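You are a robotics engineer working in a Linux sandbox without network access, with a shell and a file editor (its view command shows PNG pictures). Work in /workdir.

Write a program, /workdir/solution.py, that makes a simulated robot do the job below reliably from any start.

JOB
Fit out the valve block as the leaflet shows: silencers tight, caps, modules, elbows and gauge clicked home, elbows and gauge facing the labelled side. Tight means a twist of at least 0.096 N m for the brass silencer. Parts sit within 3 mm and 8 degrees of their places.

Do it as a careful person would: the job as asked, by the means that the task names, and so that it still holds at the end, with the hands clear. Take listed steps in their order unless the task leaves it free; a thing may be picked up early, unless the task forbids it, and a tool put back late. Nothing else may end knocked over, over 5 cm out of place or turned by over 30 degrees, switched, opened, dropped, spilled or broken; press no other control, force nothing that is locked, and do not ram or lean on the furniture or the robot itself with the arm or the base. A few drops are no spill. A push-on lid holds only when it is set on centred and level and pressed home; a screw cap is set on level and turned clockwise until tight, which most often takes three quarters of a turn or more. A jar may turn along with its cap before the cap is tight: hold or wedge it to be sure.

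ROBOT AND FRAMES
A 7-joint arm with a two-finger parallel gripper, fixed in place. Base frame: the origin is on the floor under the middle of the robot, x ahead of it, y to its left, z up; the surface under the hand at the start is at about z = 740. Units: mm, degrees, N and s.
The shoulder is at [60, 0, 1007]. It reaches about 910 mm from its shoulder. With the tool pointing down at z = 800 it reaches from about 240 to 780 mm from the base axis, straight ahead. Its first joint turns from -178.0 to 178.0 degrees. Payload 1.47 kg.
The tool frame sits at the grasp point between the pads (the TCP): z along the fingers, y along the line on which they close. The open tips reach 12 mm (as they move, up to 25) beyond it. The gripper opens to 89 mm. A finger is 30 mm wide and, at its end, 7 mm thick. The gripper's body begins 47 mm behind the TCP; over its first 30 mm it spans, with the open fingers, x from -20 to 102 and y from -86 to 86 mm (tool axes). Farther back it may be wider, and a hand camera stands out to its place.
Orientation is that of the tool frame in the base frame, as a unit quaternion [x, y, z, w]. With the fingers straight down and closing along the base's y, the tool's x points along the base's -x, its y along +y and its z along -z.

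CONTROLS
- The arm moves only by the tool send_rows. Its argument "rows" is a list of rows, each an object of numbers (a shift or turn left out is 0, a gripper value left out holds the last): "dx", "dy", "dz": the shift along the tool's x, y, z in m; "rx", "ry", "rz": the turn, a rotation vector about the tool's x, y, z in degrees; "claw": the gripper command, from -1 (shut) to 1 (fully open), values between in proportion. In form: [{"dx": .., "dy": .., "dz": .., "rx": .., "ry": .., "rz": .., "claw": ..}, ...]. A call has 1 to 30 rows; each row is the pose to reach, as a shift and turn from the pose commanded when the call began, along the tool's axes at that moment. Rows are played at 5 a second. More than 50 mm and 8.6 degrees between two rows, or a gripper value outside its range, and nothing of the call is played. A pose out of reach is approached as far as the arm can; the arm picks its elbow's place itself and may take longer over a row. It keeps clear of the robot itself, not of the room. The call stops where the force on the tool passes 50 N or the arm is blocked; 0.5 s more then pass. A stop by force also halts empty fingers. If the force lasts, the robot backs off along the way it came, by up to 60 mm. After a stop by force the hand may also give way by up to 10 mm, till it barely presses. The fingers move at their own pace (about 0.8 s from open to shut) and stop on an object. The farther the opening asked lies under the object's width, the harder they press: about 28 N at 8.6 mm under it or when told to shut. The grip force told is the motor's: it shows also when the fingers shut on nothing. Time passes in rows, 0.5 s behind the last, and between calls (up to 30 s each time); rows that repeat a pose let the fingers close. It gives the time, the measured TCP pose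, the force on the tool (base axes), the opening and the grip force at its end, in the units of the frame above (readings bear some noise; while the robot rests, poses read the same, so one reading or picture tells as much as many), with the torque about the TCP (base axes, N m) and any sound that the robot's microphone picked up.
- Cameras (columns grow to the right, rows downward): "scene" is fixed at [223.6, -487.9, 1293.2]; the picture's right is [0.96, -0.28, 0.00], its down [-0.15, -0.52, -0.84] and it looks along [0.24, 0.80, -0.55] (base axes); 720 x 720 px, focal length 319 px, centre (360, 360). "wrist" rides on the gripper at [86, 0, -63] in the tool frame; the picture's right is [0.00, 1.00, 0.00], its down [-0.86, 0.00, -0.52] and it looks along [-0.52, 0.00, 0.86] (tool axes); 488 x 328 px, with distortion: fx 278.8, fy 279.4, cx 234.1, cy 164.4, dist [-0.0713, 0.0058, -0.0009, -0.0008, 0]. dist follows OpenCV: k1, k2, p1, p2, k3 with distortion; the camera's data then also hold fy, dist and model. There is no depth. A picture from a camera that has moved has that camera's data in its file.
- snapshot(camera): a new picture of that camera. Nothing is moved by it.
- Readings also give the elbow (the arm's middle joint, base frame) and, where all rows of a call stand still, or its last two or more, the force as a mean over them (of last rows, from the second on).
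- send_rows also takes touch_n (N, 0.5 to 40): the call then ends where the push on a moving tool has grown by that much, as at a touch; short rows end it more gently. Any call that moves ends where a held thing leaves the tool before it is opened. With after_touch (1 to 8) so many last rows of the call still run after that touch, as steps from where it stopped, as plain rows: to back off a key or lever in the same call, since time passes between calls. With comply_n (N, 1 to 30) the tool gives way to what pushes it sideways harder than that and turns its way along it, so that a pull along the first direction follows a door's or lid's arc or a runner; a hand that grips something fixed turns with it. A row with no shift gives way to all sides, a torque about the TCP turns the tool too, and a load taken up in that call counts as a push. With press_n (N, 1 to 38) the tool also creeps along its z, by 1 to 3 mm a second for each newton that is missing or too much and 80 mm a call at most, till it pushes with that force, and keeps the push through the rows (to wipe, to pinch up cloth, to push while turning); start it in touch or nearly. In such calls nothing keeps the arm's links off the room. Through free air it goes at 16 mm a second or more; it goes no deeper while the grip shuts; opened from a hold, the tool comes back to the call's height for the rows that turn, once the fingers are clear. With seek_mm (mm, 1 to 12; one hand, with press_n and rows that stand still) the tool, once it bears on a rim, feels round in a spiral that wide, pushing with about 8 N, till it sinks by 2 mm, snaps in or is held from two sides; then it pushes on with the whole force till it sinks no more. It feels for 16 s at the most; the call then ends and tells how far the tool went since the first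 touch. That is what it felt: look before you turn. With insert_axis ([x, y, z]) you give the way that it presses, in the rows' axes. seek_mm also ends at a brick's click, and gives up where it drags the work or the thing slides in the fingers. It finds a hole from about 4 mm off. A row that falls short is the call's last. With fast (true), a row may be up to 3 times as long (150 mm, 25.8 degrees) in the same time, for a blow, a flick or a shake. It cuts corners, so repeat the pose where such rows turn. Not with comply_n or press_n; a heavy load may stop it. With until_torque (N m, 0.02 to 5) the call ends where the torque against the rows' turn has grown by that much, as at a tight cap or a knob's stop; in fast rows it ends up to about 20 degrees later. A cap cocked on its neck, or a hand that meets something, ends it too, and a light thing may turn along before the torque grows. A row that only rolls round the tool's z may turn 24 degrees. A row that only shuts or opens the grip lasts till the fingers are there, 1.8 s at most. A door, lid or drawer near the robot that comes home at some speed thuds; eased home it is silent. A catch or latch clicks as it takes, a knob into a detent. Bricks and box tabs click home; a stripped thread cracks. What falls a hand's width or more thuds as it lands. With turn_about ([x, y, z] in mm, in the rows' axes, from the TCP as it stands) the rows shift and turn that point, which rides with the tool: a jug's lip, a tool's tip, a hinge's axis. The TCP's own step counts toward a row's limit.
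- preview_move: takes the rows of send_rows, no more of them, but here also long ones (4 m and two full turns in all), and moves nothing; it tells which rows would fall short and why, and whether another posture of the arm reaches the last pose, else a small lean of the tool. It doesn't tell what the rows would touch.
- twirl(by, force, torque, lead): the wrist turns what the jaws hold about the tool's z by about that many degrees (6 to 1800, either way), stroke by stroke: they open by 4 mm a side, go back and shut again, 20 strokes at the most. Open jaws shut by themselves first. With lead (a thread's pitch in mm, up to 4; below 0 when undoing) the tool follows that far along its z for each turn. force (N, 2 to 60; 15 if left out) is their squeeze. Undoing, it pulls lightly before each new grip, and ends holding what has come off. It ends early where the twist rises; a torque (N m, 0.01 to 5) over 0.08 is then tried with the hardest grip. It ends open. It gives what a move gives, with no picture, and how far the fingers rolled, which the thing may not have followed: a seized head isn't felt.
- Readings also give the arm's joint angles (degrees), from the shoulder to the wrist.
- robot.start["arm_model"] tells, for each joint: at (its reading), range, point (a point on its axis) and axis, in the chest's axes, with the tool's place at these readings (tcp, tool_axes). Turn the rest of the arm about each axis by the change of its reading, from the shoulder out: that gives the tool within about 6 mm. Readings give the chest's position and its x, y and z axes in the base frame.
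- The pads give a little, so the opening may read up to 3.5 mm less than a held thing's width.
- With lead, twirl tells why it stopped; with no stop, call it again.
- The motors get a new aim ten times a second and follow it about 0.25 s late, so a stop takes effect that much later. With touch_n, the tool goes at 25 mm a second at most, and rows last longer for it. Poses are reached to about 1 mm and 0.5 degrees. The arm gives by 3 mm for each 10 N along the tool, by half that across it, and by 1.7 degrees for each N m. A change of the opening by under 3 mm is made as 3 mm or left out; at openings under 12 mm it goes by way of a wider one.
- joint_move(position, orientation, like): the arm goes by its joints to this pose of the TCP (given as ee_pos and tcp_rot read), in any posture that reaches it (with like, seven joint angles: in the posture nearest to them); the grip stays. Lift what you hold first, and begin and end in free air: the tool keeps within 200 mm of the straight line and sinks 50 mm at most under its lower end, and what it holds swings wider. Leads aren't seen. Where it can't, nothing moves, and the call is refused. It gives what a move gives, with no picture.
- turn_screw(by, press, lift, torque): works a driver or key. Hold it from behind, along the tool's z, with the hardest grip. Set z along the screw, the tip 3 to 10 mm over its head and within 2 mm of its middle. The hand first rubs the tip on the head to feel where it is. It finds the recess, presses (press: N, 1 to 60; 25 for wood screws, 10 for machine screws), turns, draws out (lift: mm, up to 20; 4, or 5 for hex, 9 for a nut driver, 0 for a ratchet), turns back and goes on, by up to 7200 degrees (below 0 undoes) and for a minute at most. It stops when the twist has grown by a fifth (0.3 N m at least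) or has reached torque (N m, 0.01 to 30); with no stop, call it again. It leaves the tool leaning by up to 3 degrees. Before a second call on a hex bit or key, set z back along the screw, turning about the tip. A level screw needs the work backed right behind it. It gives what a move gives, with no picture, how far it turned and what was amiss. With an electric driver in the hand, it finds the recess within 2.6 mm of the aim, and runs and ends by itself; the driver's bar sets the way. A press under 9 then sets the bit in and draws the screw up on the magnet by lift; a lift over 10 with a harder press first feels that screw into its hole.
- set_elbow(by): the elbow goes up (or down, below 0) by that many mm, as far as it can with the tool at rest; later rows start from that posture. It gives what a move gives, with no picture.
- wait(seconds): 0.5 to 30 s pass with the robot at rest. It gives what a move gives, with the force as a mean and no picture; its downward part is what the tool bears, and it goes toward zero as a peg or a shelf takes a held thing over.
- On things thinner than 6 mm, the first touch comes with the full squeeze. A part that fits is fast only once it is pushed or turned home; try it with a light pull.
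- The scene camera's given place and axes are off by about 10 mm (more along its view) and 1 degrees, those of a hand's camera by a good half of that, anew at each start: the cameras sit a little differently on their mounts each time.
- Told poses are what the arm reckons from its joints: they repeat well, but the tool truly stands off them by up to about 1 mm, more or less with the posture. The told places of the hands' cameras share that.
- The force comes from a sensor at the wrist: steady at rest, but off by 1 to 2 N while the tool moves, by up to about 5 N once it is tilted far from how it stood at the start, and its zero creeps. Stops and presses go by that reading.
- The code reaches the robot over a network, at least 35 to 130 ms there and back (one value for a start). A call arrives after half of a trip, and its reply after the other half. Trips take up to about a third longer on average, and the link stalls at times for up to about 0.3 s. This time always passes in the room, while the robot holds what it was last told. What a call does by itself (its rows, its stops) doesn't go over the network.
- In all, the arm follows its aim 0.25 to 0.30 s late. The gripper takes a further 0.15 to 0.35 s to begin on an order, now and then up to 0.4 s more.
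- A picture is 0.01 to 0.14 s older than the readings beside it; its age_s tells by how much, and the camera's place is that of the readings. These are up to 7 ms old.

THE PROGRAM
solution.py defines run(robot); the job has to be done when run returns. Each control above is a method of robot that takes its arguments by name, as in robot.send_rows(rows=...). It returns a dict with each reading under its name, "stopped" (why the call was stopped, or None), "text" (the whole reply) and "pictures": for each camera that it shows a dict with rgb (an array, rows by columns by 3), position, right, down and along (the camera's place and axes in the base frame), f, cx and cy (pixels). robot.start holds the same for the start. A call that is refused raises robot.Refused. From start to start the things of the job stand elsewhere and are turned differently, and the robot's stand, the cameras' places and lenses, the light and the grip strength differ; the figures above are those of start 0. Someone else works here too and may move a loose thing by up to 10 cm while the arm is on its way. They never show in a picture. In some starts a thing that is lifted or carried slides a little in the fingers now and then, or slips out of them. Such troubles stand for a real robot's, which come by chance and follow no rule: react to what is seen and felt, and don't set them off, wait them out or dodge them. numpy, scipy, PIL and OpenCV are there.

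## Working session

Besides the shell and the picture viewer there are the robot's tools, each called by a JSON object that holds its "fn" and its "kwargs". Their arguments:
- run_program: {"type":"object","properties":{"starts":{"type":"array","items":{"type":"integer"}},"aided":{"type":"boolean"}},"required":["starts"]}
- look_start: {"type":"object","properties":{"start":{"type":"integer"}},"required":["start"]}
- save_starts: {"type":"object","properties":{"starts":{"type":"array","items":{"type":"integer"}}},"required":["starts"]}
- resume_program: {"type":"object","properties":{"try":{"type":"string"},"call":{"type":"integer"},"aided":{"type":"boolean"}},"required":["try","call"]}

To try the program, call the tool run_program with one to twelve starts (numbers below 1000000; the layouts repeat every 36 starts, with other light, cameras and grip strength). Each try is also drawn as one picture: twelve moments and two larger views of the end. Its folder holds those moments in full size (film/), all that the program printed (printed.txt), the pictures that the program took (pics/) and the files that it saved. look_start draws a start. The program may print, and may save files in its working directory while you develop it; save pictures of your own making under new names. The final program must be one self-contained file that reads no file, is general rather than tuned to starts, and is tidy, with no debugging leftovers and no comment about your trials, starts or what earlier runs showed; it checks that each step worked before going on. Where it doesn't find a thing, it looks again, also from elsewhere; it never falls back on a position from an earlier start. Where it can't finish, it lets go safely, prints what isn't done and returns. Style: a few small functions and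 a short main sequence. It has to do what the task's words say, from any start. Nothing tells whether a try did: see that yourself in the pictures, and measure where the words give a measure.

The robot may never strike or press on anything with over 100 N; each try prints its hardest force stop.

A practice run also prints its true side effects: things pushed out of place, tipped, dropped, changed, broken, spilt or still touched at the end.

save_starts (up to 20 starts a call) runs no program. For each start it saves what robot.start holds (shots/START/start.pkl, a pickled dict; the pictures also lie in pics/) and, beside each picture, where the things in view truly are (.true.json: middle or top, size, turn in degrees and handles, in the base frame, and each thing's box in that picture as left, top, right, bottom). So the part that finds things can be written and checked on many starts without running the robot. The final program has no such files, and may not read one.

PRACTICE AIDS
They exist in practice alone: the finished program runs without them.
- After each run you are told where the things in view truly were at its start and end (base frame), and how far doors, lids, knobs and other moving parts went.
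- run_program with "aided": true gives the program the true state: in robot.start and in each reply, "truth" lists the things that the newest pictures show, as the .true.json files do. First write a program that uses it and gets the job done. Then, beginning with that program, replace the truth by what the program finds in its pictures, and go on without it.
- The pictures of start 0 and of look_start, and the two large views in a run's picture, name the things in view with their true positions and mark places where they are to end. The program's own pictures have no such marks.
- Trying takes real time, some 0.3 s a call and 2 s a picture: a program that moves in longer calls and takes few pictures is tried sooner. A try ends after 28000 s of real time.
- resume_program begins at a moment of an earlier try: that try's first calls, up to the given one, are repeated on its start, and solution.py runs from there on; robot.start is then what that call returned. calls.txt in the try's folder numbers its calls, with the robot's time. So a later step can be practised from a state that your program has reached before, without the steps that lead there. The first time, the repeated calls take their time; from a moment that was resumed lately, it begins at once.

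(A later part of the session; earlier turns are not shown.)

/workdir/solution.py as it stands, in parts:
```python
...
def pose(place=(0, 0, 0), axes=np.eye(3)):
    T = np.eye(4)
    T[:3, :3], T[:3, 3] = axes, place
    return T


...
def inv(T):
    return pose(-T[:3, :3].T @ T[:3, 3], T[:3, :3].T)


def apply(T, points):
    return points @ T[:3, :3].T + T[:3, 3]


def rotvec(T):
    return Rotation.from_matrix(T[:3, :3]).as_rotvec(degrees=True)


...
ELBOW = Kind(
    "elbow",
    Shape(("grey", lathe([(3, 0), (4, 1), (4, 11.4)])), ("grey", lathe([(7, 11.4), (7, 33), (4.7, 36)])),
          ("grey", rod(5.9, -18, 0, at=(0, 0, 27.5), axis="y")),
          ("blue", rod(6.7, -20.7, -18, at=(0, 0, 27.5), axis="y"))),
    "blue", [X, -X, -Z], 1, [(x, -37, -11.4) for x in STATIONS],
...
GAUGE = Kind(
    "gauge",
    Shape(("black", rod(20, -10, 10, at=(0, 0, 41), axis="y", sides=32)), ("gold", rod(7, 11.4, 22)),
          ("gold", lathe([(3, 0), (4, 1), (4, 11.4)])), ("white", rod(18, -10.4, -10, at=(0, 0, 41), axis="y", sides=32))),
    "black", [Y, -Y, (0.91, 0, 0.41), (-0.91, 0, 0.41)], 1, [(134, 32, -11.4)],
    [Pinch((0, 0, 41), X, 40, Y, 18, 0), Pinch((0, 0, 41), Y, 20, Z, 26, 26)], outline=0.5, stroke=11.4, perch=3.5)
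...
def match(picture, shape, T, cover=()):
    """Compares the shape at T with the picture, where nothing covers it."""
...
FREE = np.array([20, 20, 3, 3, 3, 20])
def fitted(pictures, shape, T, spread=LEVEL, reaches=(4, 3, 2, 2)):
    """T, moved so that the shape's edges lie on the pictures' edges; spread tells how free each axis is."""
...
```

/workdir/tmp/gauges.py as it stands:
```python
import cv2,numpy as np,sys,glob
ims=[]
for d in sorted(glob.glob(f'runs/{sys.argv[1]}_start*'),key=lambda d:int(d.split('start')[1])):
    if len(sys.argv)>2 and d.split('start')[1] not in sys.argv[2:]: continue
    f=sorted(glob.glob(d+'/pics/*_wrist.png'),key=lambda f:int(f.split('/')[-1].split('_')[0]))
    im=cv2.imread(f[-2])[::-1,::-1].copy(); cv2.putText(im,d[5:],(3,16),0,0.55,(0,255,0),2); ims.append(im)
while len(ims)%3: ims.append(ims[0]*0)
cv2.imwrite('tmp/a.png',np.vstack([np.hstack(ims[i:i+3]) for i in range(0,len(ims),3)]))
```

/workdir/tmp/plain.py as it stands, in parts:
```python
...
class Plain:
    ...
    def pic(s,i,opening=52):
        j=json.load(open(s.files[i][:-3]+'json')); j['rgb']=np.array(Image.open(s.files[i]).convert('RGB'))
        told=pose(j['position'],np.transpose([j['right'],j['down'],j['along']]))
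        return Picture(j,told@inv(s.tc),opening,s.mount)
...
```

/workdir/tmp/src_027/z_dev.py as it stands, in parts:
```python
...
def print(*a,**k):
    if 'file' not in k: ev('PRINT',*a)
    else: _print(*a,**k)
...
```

{"fn": "run_program", "kwargs": {"starts": [179,72,73,74,75,76,77,80,81,85,92,98]}}

```text
start 179: the program ran to its end; ended at 2492 s after 1496 calls; force stops 0; side effects: none; picture: runs/027_start179/film.png
truly, at the start (base frame, mm): valve coil middle [303.0, 679.0, 757.0], turned -86.0 degrees; valve coil middle [346.0, 571.0, 757.0], turned -126.0 degrees; valve coil middle [290.0, 271.0, 757.0], turned 73.0 degrees; valve coil middle [219.0, 566.0, 757.0], turned -130.0 degrees; brass silencer middle [767.0, 244.0, 749.0], turned -47.0 degrees; brass silencer middle [919.0, 113.0, 749.0], turned 27.0 degrees; coil cap middle [283.0, 599.0, 747.0], turned 34.0 degrees; coil cap middle [306.0, 540.0, 747.0], turned -146.0 degrees; coil cap middle [87.0, 591.0, 747.0], turned 172.0 degrees; coil cap middle [409.0, 295.0, 747.0], turned -76.0 degrees; indicator module middle [87.0, 510.0, 750.0], turned -89.0 degrees; indicator module middle [427.0, 217.0, 750.0], turned 124.0 degrees; indicator module middle [571.0, 446.0, 750.0], turned -19.0 degrees; indicator module middle [223.0, 330.0, 750.0], turned -177.0 degrees; air elbow middle [599.0, 367.0, 747.0], turned -97.0 degrees; air elbow middle [646.0, 14.0, 747.0], turned 138.0 degrees
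truly, at the end (base frame, mm): valve coil middle [557.0, 305.0, 793.0], turned -45.0 degrees; valve coil middle [483.0, 378.0, 793.0], turned -45.0 degrees; valve coil middle [446.0, 415.0, 793.0], turned -45.0 degrees; valve coil middle [520.0, 341.0, 793.0], turned -45.0 degrees; brass silencer middle [564.0, 228.0, 787.0], turned -135.0 degrees; brass silencer middle [369.0, 423.0, 787.0], turned -134.0 degrees; coil cap middle [530.0, 352.0, 817.0], turned 69.0 degrees; coil cap middle [494.0, 389.0, 817.0], turned -109.0 degrees; coil cap middle [567.0, 315.0, 817.0], turned -119.0 degrees; coil cap middle [457.0, 426.0, 817.0], turned -28.0 degrees; indicator module middle [545.0, 293.0, 799.0], turned 45.0 degrees; indicator module middle [471.0, 366.0, 799.0], turned 135.0 degrees; indicator module middle [434.0, 403.0, 799.0], turned 45.0 degrees; indicator module middle [508.0, 329.0, 799.0], turned 135.0 degrees; air elbow middle [439.0, 334.0, 782.0], turned -46.0 degrees; air elbow middle [475.0, 297.0, 782.0], turned -45.0 degrees
All parts are fitted.

start 72: the program ran to its end; ended at 2692 s after 1570 calls; force stops 0; side effects: none; picture: runs/027_start72/film.png
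truly, at the start (base frame, mm): valve coil middle [190.0, 449.0, 757.0], turned -127.0 degrees; valve coil middle [103.0, 413.0, 757.0], turned -129.0 degrees; valve coil middle [535.0, 430.0, 757.0], turned 42.0 degrees; valve coil middle [286.0, 250.0, 757.0], turned -59.0 degrees; brass silencer middle [518.0, -51.0, 749.0], turned 20.0 degrees; brass silencer middle [785.0, 249.0, 749.0], turned -148.0 degrees; coil cap middle [70.0, 503.0, 747.0], turned -111.0 degrees; coil cap middle [274.0, 435.0, 747.0], turned 164.0 degrees; coil cap middle [263.0, 364.0, 747.0], turned -91.0 degrees; coil cap middle [165.0, 601.0, 747.0], turned 85.0 degrees; indicator module middle [146.0, 342.0, 750.0], turned 159.0 degrees; indicator module middle [406.0, 177.0, 750.0], turned -4.0 degrees; indicator module middle [428.0, 84.0, 750.0], turned -23.0 degrees; indicator module middle [258.0, 293.0, 750.0], turned -129.0 degrees; air elbow middle [598.0, 331.0, 747.0], turned -131.0 degrees; air elbow middle [333.0, 148.0, 747.0], turned -64.0 degrees
truly, at the end (base frame, mm): valve coil middle [484.0, 306.0, 793.0], turned -46.0 degrees; valve coil middle [521.0, 269.0, 793.0], turned -45.0 degrees; valve coil middle [411.0, 380.0, 793.0], turned -46.0 degrees; valve coil middle [448.0, 342.0, 793.0], turned -44.0 degrees; brass silencer middle [529.0, 192.0, 787.0], turned -135.0 degrees; brass silencer middle [334.0, 387.0, 787.0], turned -135.0 degrees; coil cap middle [532.0, 280.0, 817.0], turned -17.0 degrees; coil cap middle [458.0, 353.0, 817.0], turned -149.0 degrees; coil cap middle [422.0, 390.0, 817.0], turned 104.0 degrees; coil cap middle [495.0, 317.0, 817.0], turned 162.0 degrees; indicator module middle [509.0, 257.0, 799.0], turned 45.0 degrees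; indicator module middle [398.0, 368.0, 799.0], turned 45.0 degrees; indicator module middle [472.0, 294.0, 799.0], turned 45.0 degrees; indicator module middle [436.0, 330.0, 799.0], turned 136.0 degrees; air elbow middle [367.0, 335.0, 782.0], turned -45.0 degrees; air elbow middle [403.0, 299.0, 782.0], turned -45.0 degrees
All parts are fitted.

start 73: the program ran to its end; ended at 2747 s after 1604 calls; force stops 0; side effects: none; picture: runs/027_start73/film.png
truly, at the start (base frame, mm): valve coil middle [613.0, 296.0, 757.0], turned 30.0 degrees; valve coil middle [318.0, 257.0, 757.0], turned 33.0 degrees; valve coil middle [599.0, -39.0, 757.0], turned 64.0 degrees; valve coil middle [409.0, 239.0, 757.0], turned 105.0 degrees; coil cap middle [456.0, 394.0, 747.0], turned -82.0 degrees; coil cap middle [416.0, 21.0, 747.0], turned -153.0 degrees; coil cap middle [512.0, 186.0, 747.0], turned 148.0 degrees; coil cap middle [399.0, -71.0, 747.0], turned -3.0 degrees; indicator module middle [569.0, 226.0, 750.0], turned 90.0 degrees; indicator module middle [440.0, 176.0, 750.0], turned -6.0 degrees; indicator module middle [376.0, 67.0, 750.0], turned 102.0 degrees; indicator module middle [304.0, 53.0, 750.0], turned 108.0 degrees; air elbow middle [286.0, -111.0, 747.0], turned 77.0 degrees; air elbow middle [296.0, -179.0, 747.0], turned -105.0 degrees; pressure gauge middle [396.0, -195.0, 750.0], turned 92.0 degrees
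truly, at the end (base frame, mm): valve coil middle [509.0, -128.0, 793.0], turned -90.0 degrees; valve coil middle [509.0, -76.0, 793.0], turned -90.0 degrees; valve coil middle [509.0, 28.0, 793.0], turned -90.0 degrees; valve coil middle [509.0, -24.0, 793.0], turned -90.0 degrees; brass silencer middle [460.0, 88.0, 787.0], turned 170.0 degrees; brass silencer middle [460.0, -188.0, 787.0], turned 180.0 degrees; coil cap middle [524.0, -128.0, 817.0], turned -82.0 degrees; coil cap middle [524.0, -24.0, 817.0], turned -138.0 degrees; coil cap middle [524.0, -76.0, 817.0], turned 150.0 degrees; coil cap middle [524.0, 28.0, 817.0], turned -3.0 degrees; indicator module middle [492.0, -128.0, 799.0], turned 90.0 degrees; indicator module middle [492.0, -24.0, 799.0], turned 0.0 degrees; indicator module middle [492.0, 28.0, 799.0], turned 0.0 degrees; indicator module middle [492.0, -76.0, 799.0], turned 0.0 degrees; air elbow middle [446.0, -24.0, 782.0], turned -91.0 degrees; air elbow middle [446.0, 28.0, 782.0], turned -89.0 degrees
Trying again: the arm was stopped on its way: the held thing left the tool; the commanded pose is now the measured one.
All parts are fitted.

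start 74: the program ran to its end; ended at 3170 s after 1889 calls; force stops 0; side effects: none; picture: runs/027_start74/film.png
truly, at the start (base frame, mm): valve coil middle [462.0, 92.0, 757.0], turned -61.0 degrees; valve coil middle [576.0, -77.0, 757.0], turned 104.0 degrees; valve coil middle [588.0, 322.0, 757.0], turned 101.0 degrees; valve coil middle [380.0, 365.0, 757.0], turned -146.0 degrees; brass silencer middle [257.0, -277.0, 749.0], turned -178.0 degrees; brass silencer middle [291.0, -387.0, 749.0], turned 126.0 degrees; coil cap middle [455.0, 272.0, 747.0], turned 59.0 degrees; coil cap middle [359.0, 119.0, 747.0], turned -9.0 degrees; coil cap middle [314.0, -29.0, 747.0], turned 26.0 degrees; coil cap middle [354.0, 61.0, 747.0], turned 26.0 degrees; indicator module middle [252.0, 156.0, 750.0], turned -55.0 degrees; indicator module middle [426.0, 163.0, 750.0], turned 64.0 degrees; indicator module middle [321.0, -85.0, 750.0], turned 138.0 degrees; indicator module middle [646.0, 127.0, 750.0], turned 66.0 degrees; air elbow middle [641.0, -386.0, 747.0], turned 44.0 degrees; air elbow middle [331.0, -218.0, 747.0], turned 111.0 degrees
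truly, at the end (base frame, mm): valve coil middle [459.0, -124.0, 793.0], turned -90.0 degrees; valve coil middle [459.0, -72.0, 793.0], turned -90.0 degrees; valve coil middle [459.0, -176.0, 793.0], turned -90.0 degrees; valve coil middle [459.0, -228.0, 793.0], turned -90.0 degrees; brass silencer middle [410.0, -288.0, 787.0], turned -180.0 degrees; brass silencer middle [410.0, -12.0, 787.0], turned -60.0 degrees; coil cap middle [474.0, -228.0, 817.0], turned 123.0 degrees; coil cap middle [474.0, -176.0, 817.0], turned -7.0 degrees; coil cap middle [474.0, -72.0, 817.0], turned 23.0 degrees; coil cap middle [474.0, -124.0, 817.0], turned 17.0 degrees; indicator module middle [442.0, -228.0, 799.0], turned 0.0 degrees; indicator module middle [442.0, -124.0, 799.0], turned 0.0 degrees; indicator module middle [442.0, -72.0, 799.0], turned 0.0 degrees; indicator module middle [442.0, -176.0, 799.0], turned 90.0 degrees; air elbow middle [396.0, -228.0, 782.0], turned -90.0 degrees; air elbow middle [396.0, -72.0, 782.0], turned -90.0 degrees
Trying again: the arm was stopped on its way: the held thing left the tool; the commanded pose is now the measured one.
Trying again: the coil has moved.
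Trying again: the arm was stopped on its way: the held thing left the tool; the commanded pose is now the measured one.
Trying again: the arm was stopped on its way: the held thing left the tool; the commanded pose is now the measured one.
Trying again: the elbow is not where it was seen.
Trying again: the elbow is not where it was seen.
Trying again: joint_move was refused: it found no way there; nothing moved.
Trying again: joint_move was refused: it found no way there; nothing moved.
All parts are fitted.

start 75: the program ran to its end; ended at 2838 s after 1681 calls; force stops 0; side effects: none; picture: runs/027_start75/film.png
truly, at the start (base frame, mm): valve coil middle [321.0, 609.0, 757.0], turned -19.0 degrees; valve coil middle [399.0, 674.0, 757.0], turned 114.0 degrees; valve coil middle [276.0, 669.0, 757.0], turned -20.0 degrees; valve coil middle [256.0, 756.0, 757.0], turned 52.0 degrees; brass silencer middle [734.0, 39.0, 749.0], turned -147.0 degrees; brass silencer middle [480.0, 258.0, 749.0], turned -36.0 degrees; coil cap middle [517.0, 542.0, 747.0], turned -176.0 degrees; coil cap middle [205.0, 395.0, 747.0], turned 169.0 degrees; coil cap middle [272.0, 512.0, 747.0], turned -40.0 degrees; coil cap middle [374.0, 370.0, 747.0], turned -133.0 degrees; indicator module middle [354.0, 302.0, 750.0], turned 143.0 degrees; indicator module middle [319.0, 436.0, 750.0], turned -14.0 degrees; indicator module middle [243.0, 435.0, 750.0], turned -130.0 degrees; indicator module middle [67.0, 584.0, 750.0], turned 125.0 degrees; air elbow middle [329.0, 346.0, 747.0], turned 125.0 degrees; air elbow middle [580.0, 111.0, 747.0], turned -72.0 degrees
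truly, at the end (base frame, mm): valve coil middle [446.0, 486.0, 793.0], turned -45.0 degrees; valve coil middle [483.0, 449.0, 793.0], turned -45.0 degrees; valve coil middle [519.0, 412.0, 793.0], turned -45.0 degrees; valve coil middle [557.0, 376.0, 793.0], turned -45.0 degrees; brass silencer middle [369.0, 493.0, 787.0], turned -135.0 degrees; brass silencer middle [564.0, 298.0, 787.0], turned 165.0 degrees; coil cap middle [494.0, 460.0, 817.0], turned -123.0 degrees; coil cap middle [567.0, 386.0, 817.0], turned -128.0 degrees; coil cap middle [530.0, 423.0, 817.0], turned 18.0 degrees; coil cap middle [457.0, 496.0, 817.0], turned -74.0 degrees; indicator module middle [434.0, 474.0, 799.0], turned 45.0 degrees; indicator module middle [471.0, 438.0, 799.0], turned 135.0 degrees; indicator module middle [507.0, 400.0, 799.0], turned 135.0 degrees; indicator module middle [545.0, 364.0, 799.0], turned 45.0 degrees; air elbow middle [439.0, 405.0, 782.0], turned -45.0 degrees; air elbow middle [512.0, 331.0, 782.0], turned -45.0 degrees
Trying again: the silencer has moved.
Trying again: the arm was stopped on its way: the held thing left the tool; the commanded pose is now the measured one.
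Trying again: the arm was stopped on its way: the held thing left the tool; the commanded pose is now the measured one.
All parts are fitted.

start 76: the program ran to its end; ended at 2315 s after 1451 calls; force stops 0; side effects: none; picture: runs/027_start76/film.png
truly, at the start (base frame, mm): valve coil middle [143.0, 485.0, 757.0], turned 75.0 degrees; valve coil middle [232.0, 715.0, 757.0], turned -40.0 degrees; valve coil middle [177.0, 582.0, 757.0], turned -136.0 degrees; valve coil middle [336.0, 236.0, 757.0], turned -33.0 degrees; brass silencer middle [369.0, 173.0, 749.0], turned 36.0 degrees; brass silencer middle [430.0, 206.0, 749.0], turned -143.0 degrees; coil cap middle [209.0, 445.0, 747.0], turned -107.0 degrees; coil cap middle [353.0, 597.0, 747.0], turned -121.0 degrees; coil cap middle [294.0, 358.0, 747.0], turned -117.0 degrees; coil cap middle [445.0, 258.0, 747.0], turned 24.0 degrees; indicator module middle [267.0, 533.0, 750.0], turned -142.0 degrees; indicator module middle [100.0, 581.0, 750.0], turned -71.0 degrees; indicator module middle [353.0, 313.0, 750.0], turned -120.0 degrees; indicator module middle [146.0, 675.0, 750.0], turned -143.0 degrees; air elbow middle [511.0, 192.0, 747.0], turned -120.0 degrees; air elbow middle [782.0, 82.0, 747.0], turned 101.0 degrees
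truly, at the end (base frame, mm): valve coil middle [448.0, 413.0, 793.0], turned -45.0 degrees; valve coil middle [522.0, 340.0, 793.0], turned -45.0 degrees; valve coil middle [485.0, 377.0, 793.0], turned -45.0 degrees; valve coil middle [411.0, 450.0, 793.0], turned -45.0 degrees; brass silencer middle [529.0, 263.0, 787.0], turned -152.0 degrees; brass silencer middle [334.0, 458.0, 787.0], turned 44.0 degrees; coil cap middle [532.0, 351.0, 817.0], turned -61.0 degrees; coil cap middle [495.0, 387.0, 817.0], turned -77.0 degrees; coil cap middle [458.0, 424.0, 817.0], turned -63.0 degrees; coil cap middle [422.0, 461.0, 817.0], turned 66.0 degrees; indicator module middle [436.0, 401.0, 799.0], turned -136.0 degrees; indicator module middle [472.0, 365.0, 799.0], turned -45.0 degrees; indicator module middle [399.0, 438.0, 799.0], turned 45.0 degrees; indicator module middle [510.0, 328.0, 799.0], turned 44.0 degrees; air elbow middle [367.0, 406.0, 782.0], turned -44.0 degrees; air elbow middle [477.0, 296.0, 782.0], turned -45.0 degrees
All parts are fitted.

start 77: the program ran to its end; ended at 2565 s after 1532 calls; force stops 0; side effects: none; picture: runs/027_start77/film.png
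truly, at the start (base frame, mm): valve coil middle [299.0, 714.0, 757.0], turned -170.0 degrees; valve coil middle [610.0, 666.0, 757.0], turned 126.0 degrees; valve coil middle [615.0, 574.0, 757.0], turned -70.0 degrees; valve coil middle [568.0, 476.0, 757.0], turned -81.0 degrees; brass silencer middle [700.0, 21.0, 749.0], turned 86.0 degrees; brass silencer middle [672.0, -30.0, 749.0], turned 133.0 degrees; coil cap middle [620.0, 372.0, 747.0], turned -35.0 degrees; coil cap middle [401.0, 709.0, 747.0], turned 48.0 degrees; coil cap middle [373.0, 137.0, 747.0], turned 122.0 degrees; coil cap middle [302.0, 442.0, 747.0], turned -172.0 degrees; indicator module middle [389.0, 607.0, 750.0], turned -91.0 degrees; indicator module middle [376.0, 495.0, 750.0], turned 46.0 degrees; indicator module middle [378.0, 265.0, 750.0], turned 106.0 degrees; indicator module middle [335.0, 337.0, 750.0], turned -171.0 degrees; air elbow middle [563.0, 174.0, 747.0], turned 124.0 degrees; air elbow middle [330.0, -203.0, 747.0], turned -20.0 degrees
truly, at the end (base frame, mm): valve coil middle [509.0, 172.0, 793.0], turned -90.0 degrees; valve coil middle [509.0, 224.0, 793.0], turned -90.0 degrees; valve coil middle [509.0, 276.0, 793.0], turned -90.0 degrees; valve coil middle [509.0, 328.0, 793.0], turned -90.0 degrees; brass silencer middle [460.0, 112.0, 787.0], turned -180.0 degrees; brass silencer middle [460.0, 388.0, 787.0], turned -180.0 degrees; coil cap middle [524.0, 276.0, 817.0], turned -38.0 degrees; coil cap middle [524.0, 172.0, 817.0], turned 45.0 degrees; coil cap middle [524.0, 328.0, 817.0], turned 122.0 degrees; coil cap middle [524.0, 224.0, 817.0], turned -170.0 degrees; indicator module middle [492.0, 172.0, 799.0], turned 90.0 degrees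; indicator module middle [492.0, 224.0, 799.0], turned 90.0 degrees; indicator module middle [492.0, 328.0, 799.0], turned 90.0 degrees; indicator module middle [492.0, 276.0, 799.0], turned 0.0 degrees; air elbow middle [446.0, 328.0, 782.0], turned -90.0 degrees; air elbow middle [446.0, 172.0, 782.0], turned -90.0 degrees
All parts are fitted.

start 80: the program ran to its end; ended at 2396 s after 1475 calls; force stops 0; side effects: none; picture: runs/027_start80/film.png
truly, at the start (base frame, mm): valve coil middle [684.0, 283.0, 757.0], turned -148.0 degrees; valve coil middle [438.0, 294.0, 757.0], turned 173.0 degrees; valve coil middle [505.0, 20.0, 757.0], turned -100.0 degrees; valve coil middle [753.0, 167.0, 757.0], turned 29.0 degrees; brass silencer middle [503.0, -305.0, 749.0], turned -46.0 degrees; brass silencer middle [540.0, -96.0, 749.0], turned -59.0 degrees; coil cap middle [562.0, 257.0, 747.0], turned 135.0 degrees; coil cap middle [590.0, 204.0, 747.0], turned -96.0 degrees; indicator module middle [752.0, 91.0, 750.0], turned 9.0 degrees; indicator module middle [478.0, -41.0, 750.0], turned -168.0 degrees; indicator module middle [682.0, 126.0, 750.0], turned 34.0 degrees; indicator module middle [511.0, -156.0, 750.0], turned 175.0 degrees; air elbow middle [561.0, -222.0, 747.0], turned -96.0 degrees; air elbow middle [776.0, -82.0, 747.0], turned 148.0 degrees; air elbow middle [501.0, -383.0, 747.0], turned -43.0 degrees; air elbow middle [498.0, -216.0, 747.0], turned -2.0 degrees
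truly, at the end (base frame, mm): valve coil middle [659.0, -126.0, 793.0], turned -90.0 degrees; valve coil middle [659.0, -178.0, 793.0], turned -90.0 degrees; valve coil middle [659.0, -22.0, 793.0], turned -90.0 degrees; valve coil middle [659.0, -74.0, 793.0], turned -90.0 degrees; brass silencer middle [610.0, 38.0, 787.0], turned 180.0 degrees; brass silencer middle [610.0, -238.0, 787.0], turned 180.0 degrees; coil cap middle [674.0, -126.0, 817.0], turned 161.0 degrees; coil cap middle [674.0, -74.0, 817.0], turned -94.0 degrees; coil cap middle [674.0, -22.0, 817.0], turned -78.0 degrees; coil cap middle [674.0, -178.0, 817.0], turned -138.0 degrees; indicator module middle [642.0, -126.0, 799.0], turned 90.0 degrees; indicator module middle [642.0, -73.0, 799.0], turned 0.0 degrees; indicator module middle [642.0, -178.0, 799.0], turned 90.0 degrees; indicator module middle [642.0, -22.0, 799.0], turned 90.0 degrees; air elbow middle [596.0, -22.0, 782.0], turned -90.0 degrees; air elbow middle [596.0, -74.0, 782.0], turned -89.0 degrees
Trying again: the cap has moved.
All parts are fitted.

start 81: the program ran to its end; ended at 2416 s after 1510 calls; force stops 0; side effects: none; picture: runs/027_start81/film.png
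truly, at the start (base frame, mm): valve coil middle [184.0, 594.0, 757.0], turned 49.0 degrees; valve coil middle [34.0, 464.0, 757.0], turned 70.0 degrees; valve coil middle [151.0, 489.0, 757.0], turned -33.0 degrees; valve coil middle [530.0, 452.0, 757.0], turned 57.0 degrees; brass silencer middle [509.0, 36.0, 749.0], turned -143.0 degrees; brass silencer middle [530.0, -42.0, 749.0], turned 90.0 degrees; coil cap middle [261.0, 367.0, 747.0], turned -99.0 degrees; coil cap middle [269.0, 561.0, 747.0], turned -135.0 degrees; coil cap middle [320.0, 274.0, 747.0], turned -127.0 degrees; coil cap middle [302.0, 416.0, 747.0], turned -79.0 degrees; indicator module middle [435.0, 191.0, 750.0], turned 18.0 degrees; indicator module middle [220.0, 390.0, 750.0], turned 3.0 degrees; indicator module middle [359.0, 226.0, 750.0], turned 96.0 degrees; indicator module middle [458.0, 517.0, 750.0], turned -63.0 degrees; air elbow middle [767.0, 133.0, 747.0], turned 21.0 degrees; air elbow middle [588.0, 371.0, 747.0], turned 159.0 degrees
truly, at the end (base frame, mm): valve coil middle [520.0, 271.0, 793.0], turned -45.0 degrees; valve coil middle [556.0, 234.0, 793.0], turned -45.0 degrees; valve coil middle [483.0, 308.0, 793.0], turned -45.0 degrees; valve coil middle [446.0, 345.0, 793.0], turned -45.0 degrees; brass silencer middle [564.0, 157.0, 787.0], turned -134.0 degrees; brass silencer middle [369.0, 352.0, 787.0], turned -134.0 degrees; coil cap middle [530.0, 281.0, 817.0], turned -51.0 degrees; coil cap middle [567.0, 245.0, 817.0], turned -81.0 degrees; coil cap middle [457.0, 355.0, 817.0], turned -87.0 degrees; coil cap middle [494.0, 318.0, 817.0], turned -22.0 degrees; indicator module middle [434.0, 333.0, 799.0], turned 135.0 degrees; indicator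 module middle [544.0, 223.0, 799.0], turned 44.0 degrees; indicator module middle [471.0, 296.0, 799.0], turned 135.0 degrees; indicator module middle [508.0, 258.0, 799.0], turned 135.0 degrees; air elbow middle [512.0, 190.0, 782.0], turned -46.0 degrees; air elbow middle [439.0, 263.0, 782.0], turned -44.0 degrees
All parts are fitted.

start 85: the program ran to its end; ended at 2888 s after 1722 calls; force stops 0; side effects: none; picture: runs/027_start85/film.png
truly, at the start (base frame, mm): valve coil middle [347.0, 229.0, 757.0], turned -157.0 degrees; valve coil middle [489.0, 255.0, 757.0], turned 75.0 degrees; valve coil middle [413.0, 369.0, 757.0], turned -159.0 degrees; valve coil middle [322.0, -108.0, 757.0], turned -139.0 degrees; brass silencer middle [398.0, -349.0, 749.0], turned 4.0 degrees; brass silencer middle [567.0, -124.0, 749.0], turned 155.0 degrees; coil cap middle [633.0, 204.0, 747.0], turned -13.0 degrees; coil cap middle [622.0, 76.0, 747.0], turned 172.0 degrees; coil cap middle [406.0, 118.0, 747.0], turned 51.0 degrees; coil cap middle [483.0, 402.0, 747.0], turned 180.0 degrees; indicator module middle [465.0, 160.0, 750.0], turned 122.0 degrees; indicator module middle [404.0, -149.0, 750.0], turned -93.0 degrees; indicator module middle [598.0, -23.0, 750.0], turned -16.0 degrees; indicator module middle [566.0, 242.0, 750.0], turned 165.0 degrees; air elbow middle [303.0, -201.0, 747.0], turned 134.0 degrees; air elbow middle [564.0, -188.0, 748.0], turned 8.0 degrees
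truly, at the end (base frame, mm): valve coil middle [509.0, -126.0, 793.0], turned -90.0 degrees; valve coil middle [509.0, -74.0, 793.0], turned -90.0 degrees; valve coil middle [509.0, -178.0, 793.0], turned -90.0 degrees; valve coil middle [509.0, -22.0, 793.0], turned -89.0 degrees; brass silencer middle [460.0, -238.0, 787.0], turned -60.0 degrees; brass silencer middle [460.0, 38.0, 787.0], turned 173.0 degrees; coil cap middle [524.0, -126.0, 817.0], turned -10.0 degrees; coil cap middle [524.0, -22.0, 817.0], turned 166.0 degrees; coil cap middle [524.0, -74.0, 817.0], turned 14.0 degrees; coil cap middle [524.0, -178.0, 817.0], turned -164.0 degrees; indicator module middle [492.0, -127.0, 799.0], turned 0.0 degrees; indicator module middle [492.0, -22.0, 799.0], turned 0.0 degrees; indicator module middle [492.0, -75.0, 799.0], turned 90.0 degrees; indicator module middle [492.0, -178.0, 799.0], turned 90.0 degrees; air elbow middle [446.0, -126.0, 782.0], turned -91.0 degrees; air elbow middle [446.0, -22.0, 782.0], turned -89.0 degrees
Trying again: the arm was stopped on its way: the held thing left the tool; the commanded pose is now the measured one.
Trying again: the arm was stopped on its way: the held thing left the tool; the commanded pose is now the measured one.
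Trying again: the arm was stopped on its way: the held thing left the tool; the commanded pose is now the measured one.
All parts are fitted.

start 92: the program ran to its end; ended at 2730 s after 1645 calls; force stops 0; side effects: none; picture: runs/027_start92/film.png
truly, at the start (base frame, mm): valve coil middle [564.0, 463.0, 757.0], turned 0.0 degrees; valve coil middle [336.0, 32.0, 757.0], turned 60.0 degrees; valve coil middle [357.0, 273.0, 757.0], turned 21.0 degrees; valve coil middle [420.0, 333.0, 757.0], turned 168.0 degrees; brass silencer middle [602.0, -22.0, 749.0], turned -136.0 degrees; brass silencer middle [688.0, -273.0, 749.0], turned 121.0 degrees; coil cap middle [420.0, 413.0, 747.0], turned 31.0 degrees; coil cap middle [293.0, 272.0, 747.0], turned 101.0 degrees; coil cap middle [553.0, 243.0, 747.0], turned 68.0 degrees; coil cap middle [313.0, 415.0, 747.0], turned -150.0 degrees; indicator module middle [624.0, 150.0, 750.0], turned 99.0 degrees; indicator module middle [385.0, 112.0, 750.0], turned -117.0 degrees; indicator module middle [554.0, 339.0, 750.0], turned 4.0 degrees; indicator module middle [370.0, -43.0, 750.0], turned 163.0 degrees; air elbow middle [560.0, -204.0, 747.0], turned 53.0 degrees; air elbow middle [681.0, -391.0, 747.0], turned -6.0 degrees
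truly, at the end (base frame, mm): valve coil middle [509.0, -78.0, 793.0], turned -90.0 degrees; valve coil middle [509.0, 78.0, 793.0], turned -90.0 degrees; valve coil middle [509.0, 26.0, 793.0], turned -90.0 degrees; valve coil middle [509.0, -26.0, 793.0], turned -90.0 degrees; brass silencer middle [460.0, -138.0, 787.0], turned 179.0 degrees; brass silencer middle [460.0, 138.0, 787.0], turned -179.0 degrees; coil cap middle [524.0, -26.0, 817.0], turned 32.0 degrees; coil cap middle [524.0, 26.0, 817.0], turned 99.0 degrees; coil cap middle [524.0, 78.0, 817.0], turned 72.0 degrees; coil cap middle [524.0, -78.0, 817.0], turned -152.0 degrees; indicator module middle [492.0, -26.0, 799.0], turned 0.0 degrees; indicator module middle [492.0, 26.0, 799.0], turned 0.0 degrees; indicator module middle [492.0, -78.0, 799.0], turned 90.0 degrees; indicator module middle [492.0, 79.0, 799.0], turned 0.0 degrees; air elbow middle [446.0, 78.0, 782.0], turned -90.0 degrees; air elbow middle [446.0, -78.0, 782.0], turned -89.0 degrees
All parts are fitted.

start 98: the program ran to its end; ended at 2495 s after 1489 calls; force stops 0; side effects: none; picture: runs/027_start98/film.png
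truly, at the start (base frame, mm): valve coil middle [506.0, 229.0, 757.0], turned -17.0 degrees; valve coil middle [591.0, -48.0, 757.0], turned 146.0 degrees; valve coil middle [320.0, 325.0, 757.0], turned 20.0 degrees; valve coil middle [433.0, 169.0, 757.0], turned 65.0 degrees; brass silencer middle [373.0, -275.0, 752.0], turned 74.0 degrees; brass silencer middle [248.0, -283.0, 749.0], turned -88.0 degrees; coil cap middle [245.0, 118.0, 747.0], turned -8.0 degrees; coil cap middle [568.0, 217.0, 747.0], turned 145.0 degrees; coil cap middle [569.0, 340.0, 747.0], turned -74.0 degrees; coil cap middle [335.0, 248.0, 747.0], turned -9.0 degrees; indicator module middle [297.0, 92.0, 750.0], turned -42.0 degrees; indicator module middle [278.0, -35.0, 750.0], turned -13.0 degrees; indicator module middle [387.0, 305.0, 750.0], turned -155.0 degrees; indicator module middle [362.0, 188.0, 750.0], turned -15.0 degrees; air elbow middle [335.0, -44.0, 747.0], turned -95.0 degrees; air elbow middle [323.0, -321.0, 747.0], turned -156.0 degrees
truly, at the end (base frame, mm): valve coil middle [459.0, -126.0, 793.0], turned -90.0 degrees; valve coil middle [459.0, -22.0, 793.0], turned -90.0 degrees; valve coil middle [459.0, -178.0, 793.0], turned -90.0 degrees; valve coil middle [459.0, -74.0, 793.0], turned -90.0 degrees; brass silencer middle [410.0, 38.0, 787.0], turned -180.0 degrees; brass silencer middle [410.0, -238.0, 787.0], turned 180.0 degrees; coil cap middle [474.0, -22.0, 817.0], turned -33.0 degrees; coil cap middle [474.0, -74.0, 817.0], turned 142.0 degrees; coil cap middle [474.0, -178.0, 817.0], turned -76.0 degrees; coil cap middle [474.0, -126.0, 817.0], turned -8.0 degrees; indicator module middle [442.0, -74.0, 799.0], turned 0.0 degrees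; indicator module middle [442.0, -22.0, 799.0], turned 0.0 degrees; indicator module middle [442.0, -178.0, 799.0], turned 0.0 degrees; indicator module middle [442.0, -126.0, 799.0], turned 90.0 degrees; air elbow middle [396.0, -74.0, 782.0], turned -89.0 degrees; air elbow middle [396.0, -126.0, 782.0], turned -89.0 degrees
All parts are fitted.
```

```bash
cd /workdir && python tmp/gauges.py 027 && cp tmp/a.png tmp/g027.png && cat > tmp/k22.py <<'E'
import sys
exec(open('/workdir/tmp/plain.py').read())
for s in sys.argv[1:]:
    P=Plain('027_start'+s); B=P.w.bench; P.seat(19); ps=[P.pic(i,50) for i in (-3,-2,-1)]; out=[]
    for kind in (ELBOW,GAUGE):
        for place in kind.seats:
            seat=B.block@pose(place); use=[p for p in ps if match(p,kind.shape,seat).visible>0.7]
            if not use: out.append('unseen'); continue
            T=fitted(use,kind.shape,seat,FREE,(4,3,2,2)); R=inv(seat)@T
            out.append('%s %.1fmm %.0fdeg'%(kind.name[0],np.linalg.norm(apply(R,kind.shape.centre)-kind.shape.centre),np.linalg.norm(rotvec(R))))
    print(s,*out,sep=' | ',flush=True)
E
(timeout 500 python tmp/k22.py 179 72 73 74 75 76 > tmp/o1.txt 2>&1 &) ; timeout 500 python tmp/k22.py 77 80 81 85 92 98 > tmp/o2.txt 2>&1; sleep 10; cat tmp/o1.txt tmp/o2.txt; cat runs/027_start*/printed.txt | sort | uniq -c; cmp solution.py runs/027_start98/solution.py && echo "solution.py is the tested file"
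```

```text
179 | e 0.9mm 1deg | e 0.8mm 1deg | e 0.9mm 1deg | e 0.8mm 1deg | g 0.7mm 1deg
72 | e 0.6mm 1deg | e 0.7mm 1deg | e 0.6mm 1deg | e 0.3mm 1deg | g 0.6mm 1deg
73 | e 0.7mm 1deg | e 0.6mm 1deg | e 0.3mm 1deg | e 0.5mm 1deg | g 0.7mm 1deg
74 | e 0.5mm 1deg | e 0.2mm 1deg | e 0.1mm 1deg | e 0.2mm 1deg | g 0.5mm 2deg
75 | e 0.7mm 1deg | e 0.5mm 1deg | e 0.3mm 0deg | e 0.3mm 1deg | g 0.6mm 1deg
76 | e 0.8mm 2deg | e 0.5mm 1deg | e 0.5mm 1deg | e 0.4mm 0deg | g 0.8mm 1deg
77 | e 0.8mm 1deg | e 0.5mm 1deg | e 0.4mm 2deg | e 0.7mm 1deg | g 0.5mm 1deg
80 | e 0.7mm 1deg | e 0.4mm 1deg | e 0.5mm 1deg | e 0.3mm 1deg | g 0.7mm 1deg
81 | e 0.8mm 2deg | e 0.5mm 1deg | e 0.7mm 2deg | e 0.5mm 1deg | g 1.0mm 1deg
85 | e 0.7mm 1deg | e 0.5mm 1deg | e 0.2mm 0deg | e 0.4mm 1deg | g 1.0mm 1deg
92 | e 0.7mm 1deg | e 0.7mm 1deg | e 0.2mm 1deg | e 0.4mm 1deg | g 0.7mm 1deg
98 | e 0.4mm 1deg | e 0.2mm 1deg | e 0.2mm 1deg | e 0.2mm 1deg | g 0.4mm 1deg
     12 All parts are fitted.
      2 Trying again: joint_move was refused: it found no way there; nothing moved.
      9 Trying again: the arm was stopped on its way: the held thing left the tool; the commanded pose is now the measured one.
      1 Trying again: the cap has moved.
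      1 Trying again: the coil has moved.
      2 Trying again: the elbow is not where it was seen.
      1 Trying again: the silencer has moved.
solution.py is the tested file
```

View /workdir/tmp/g027.png

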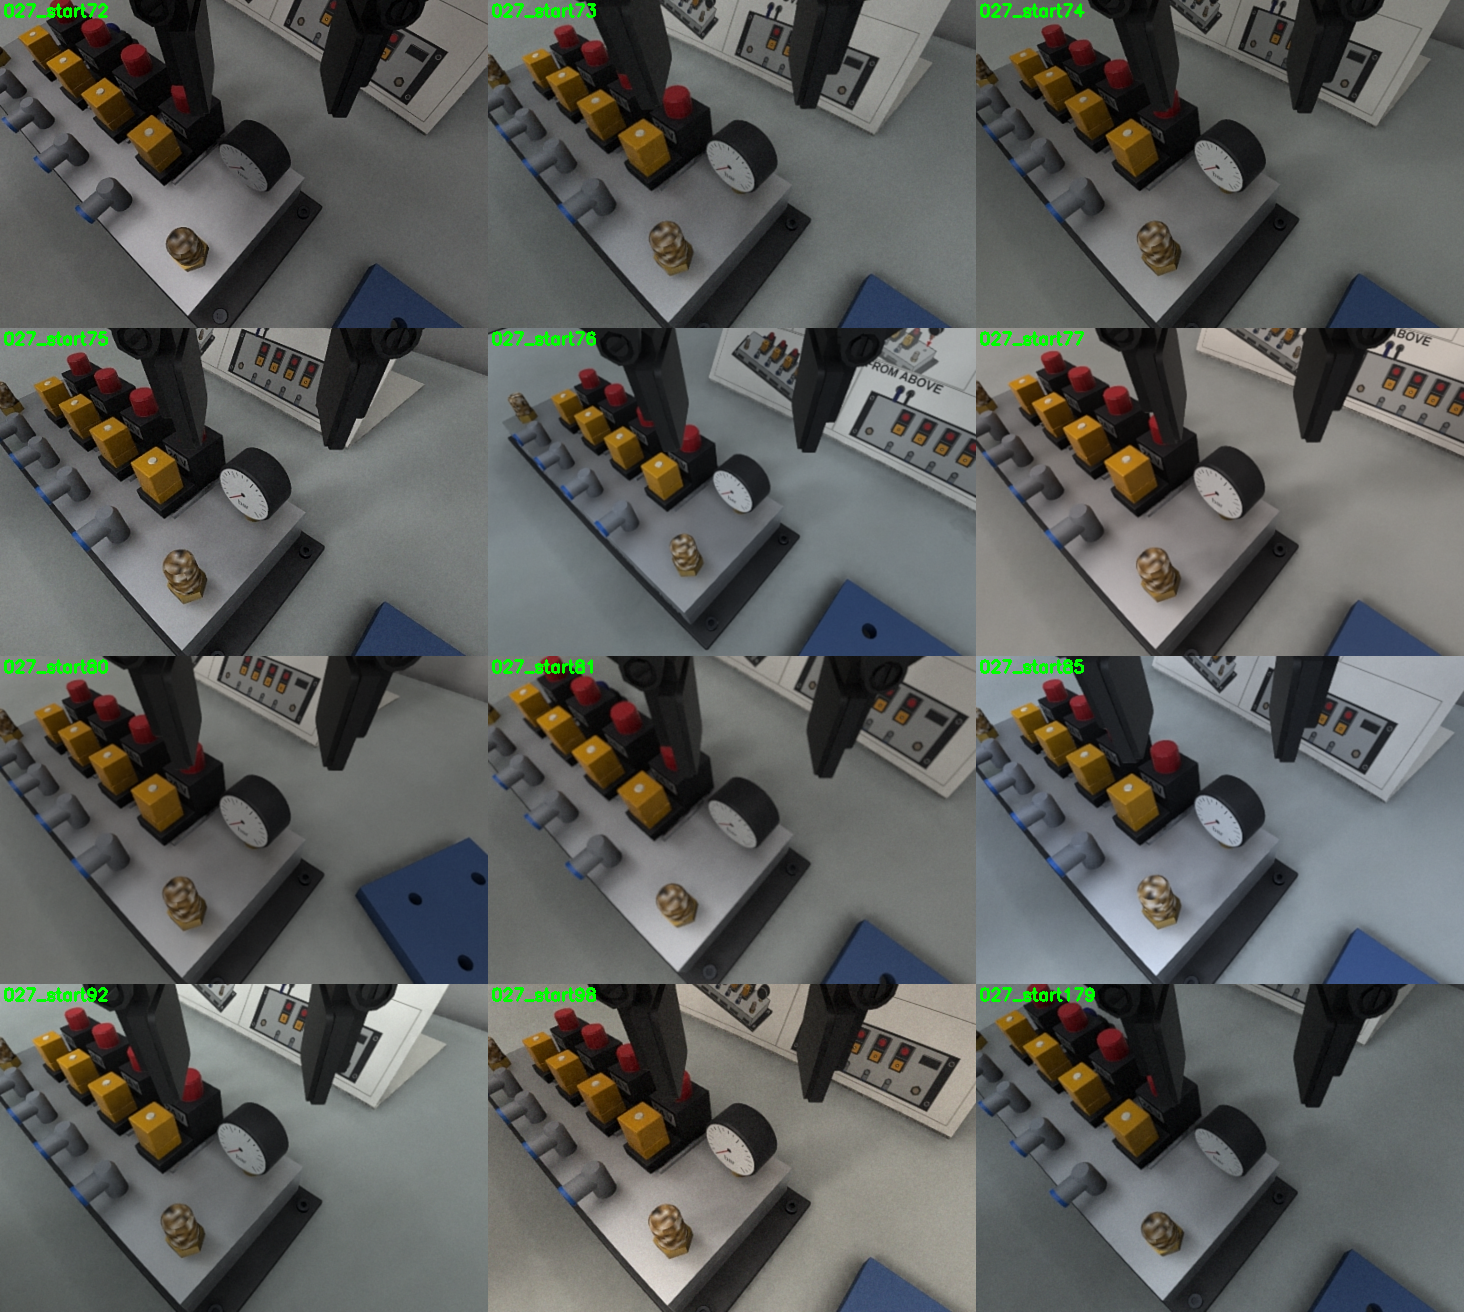

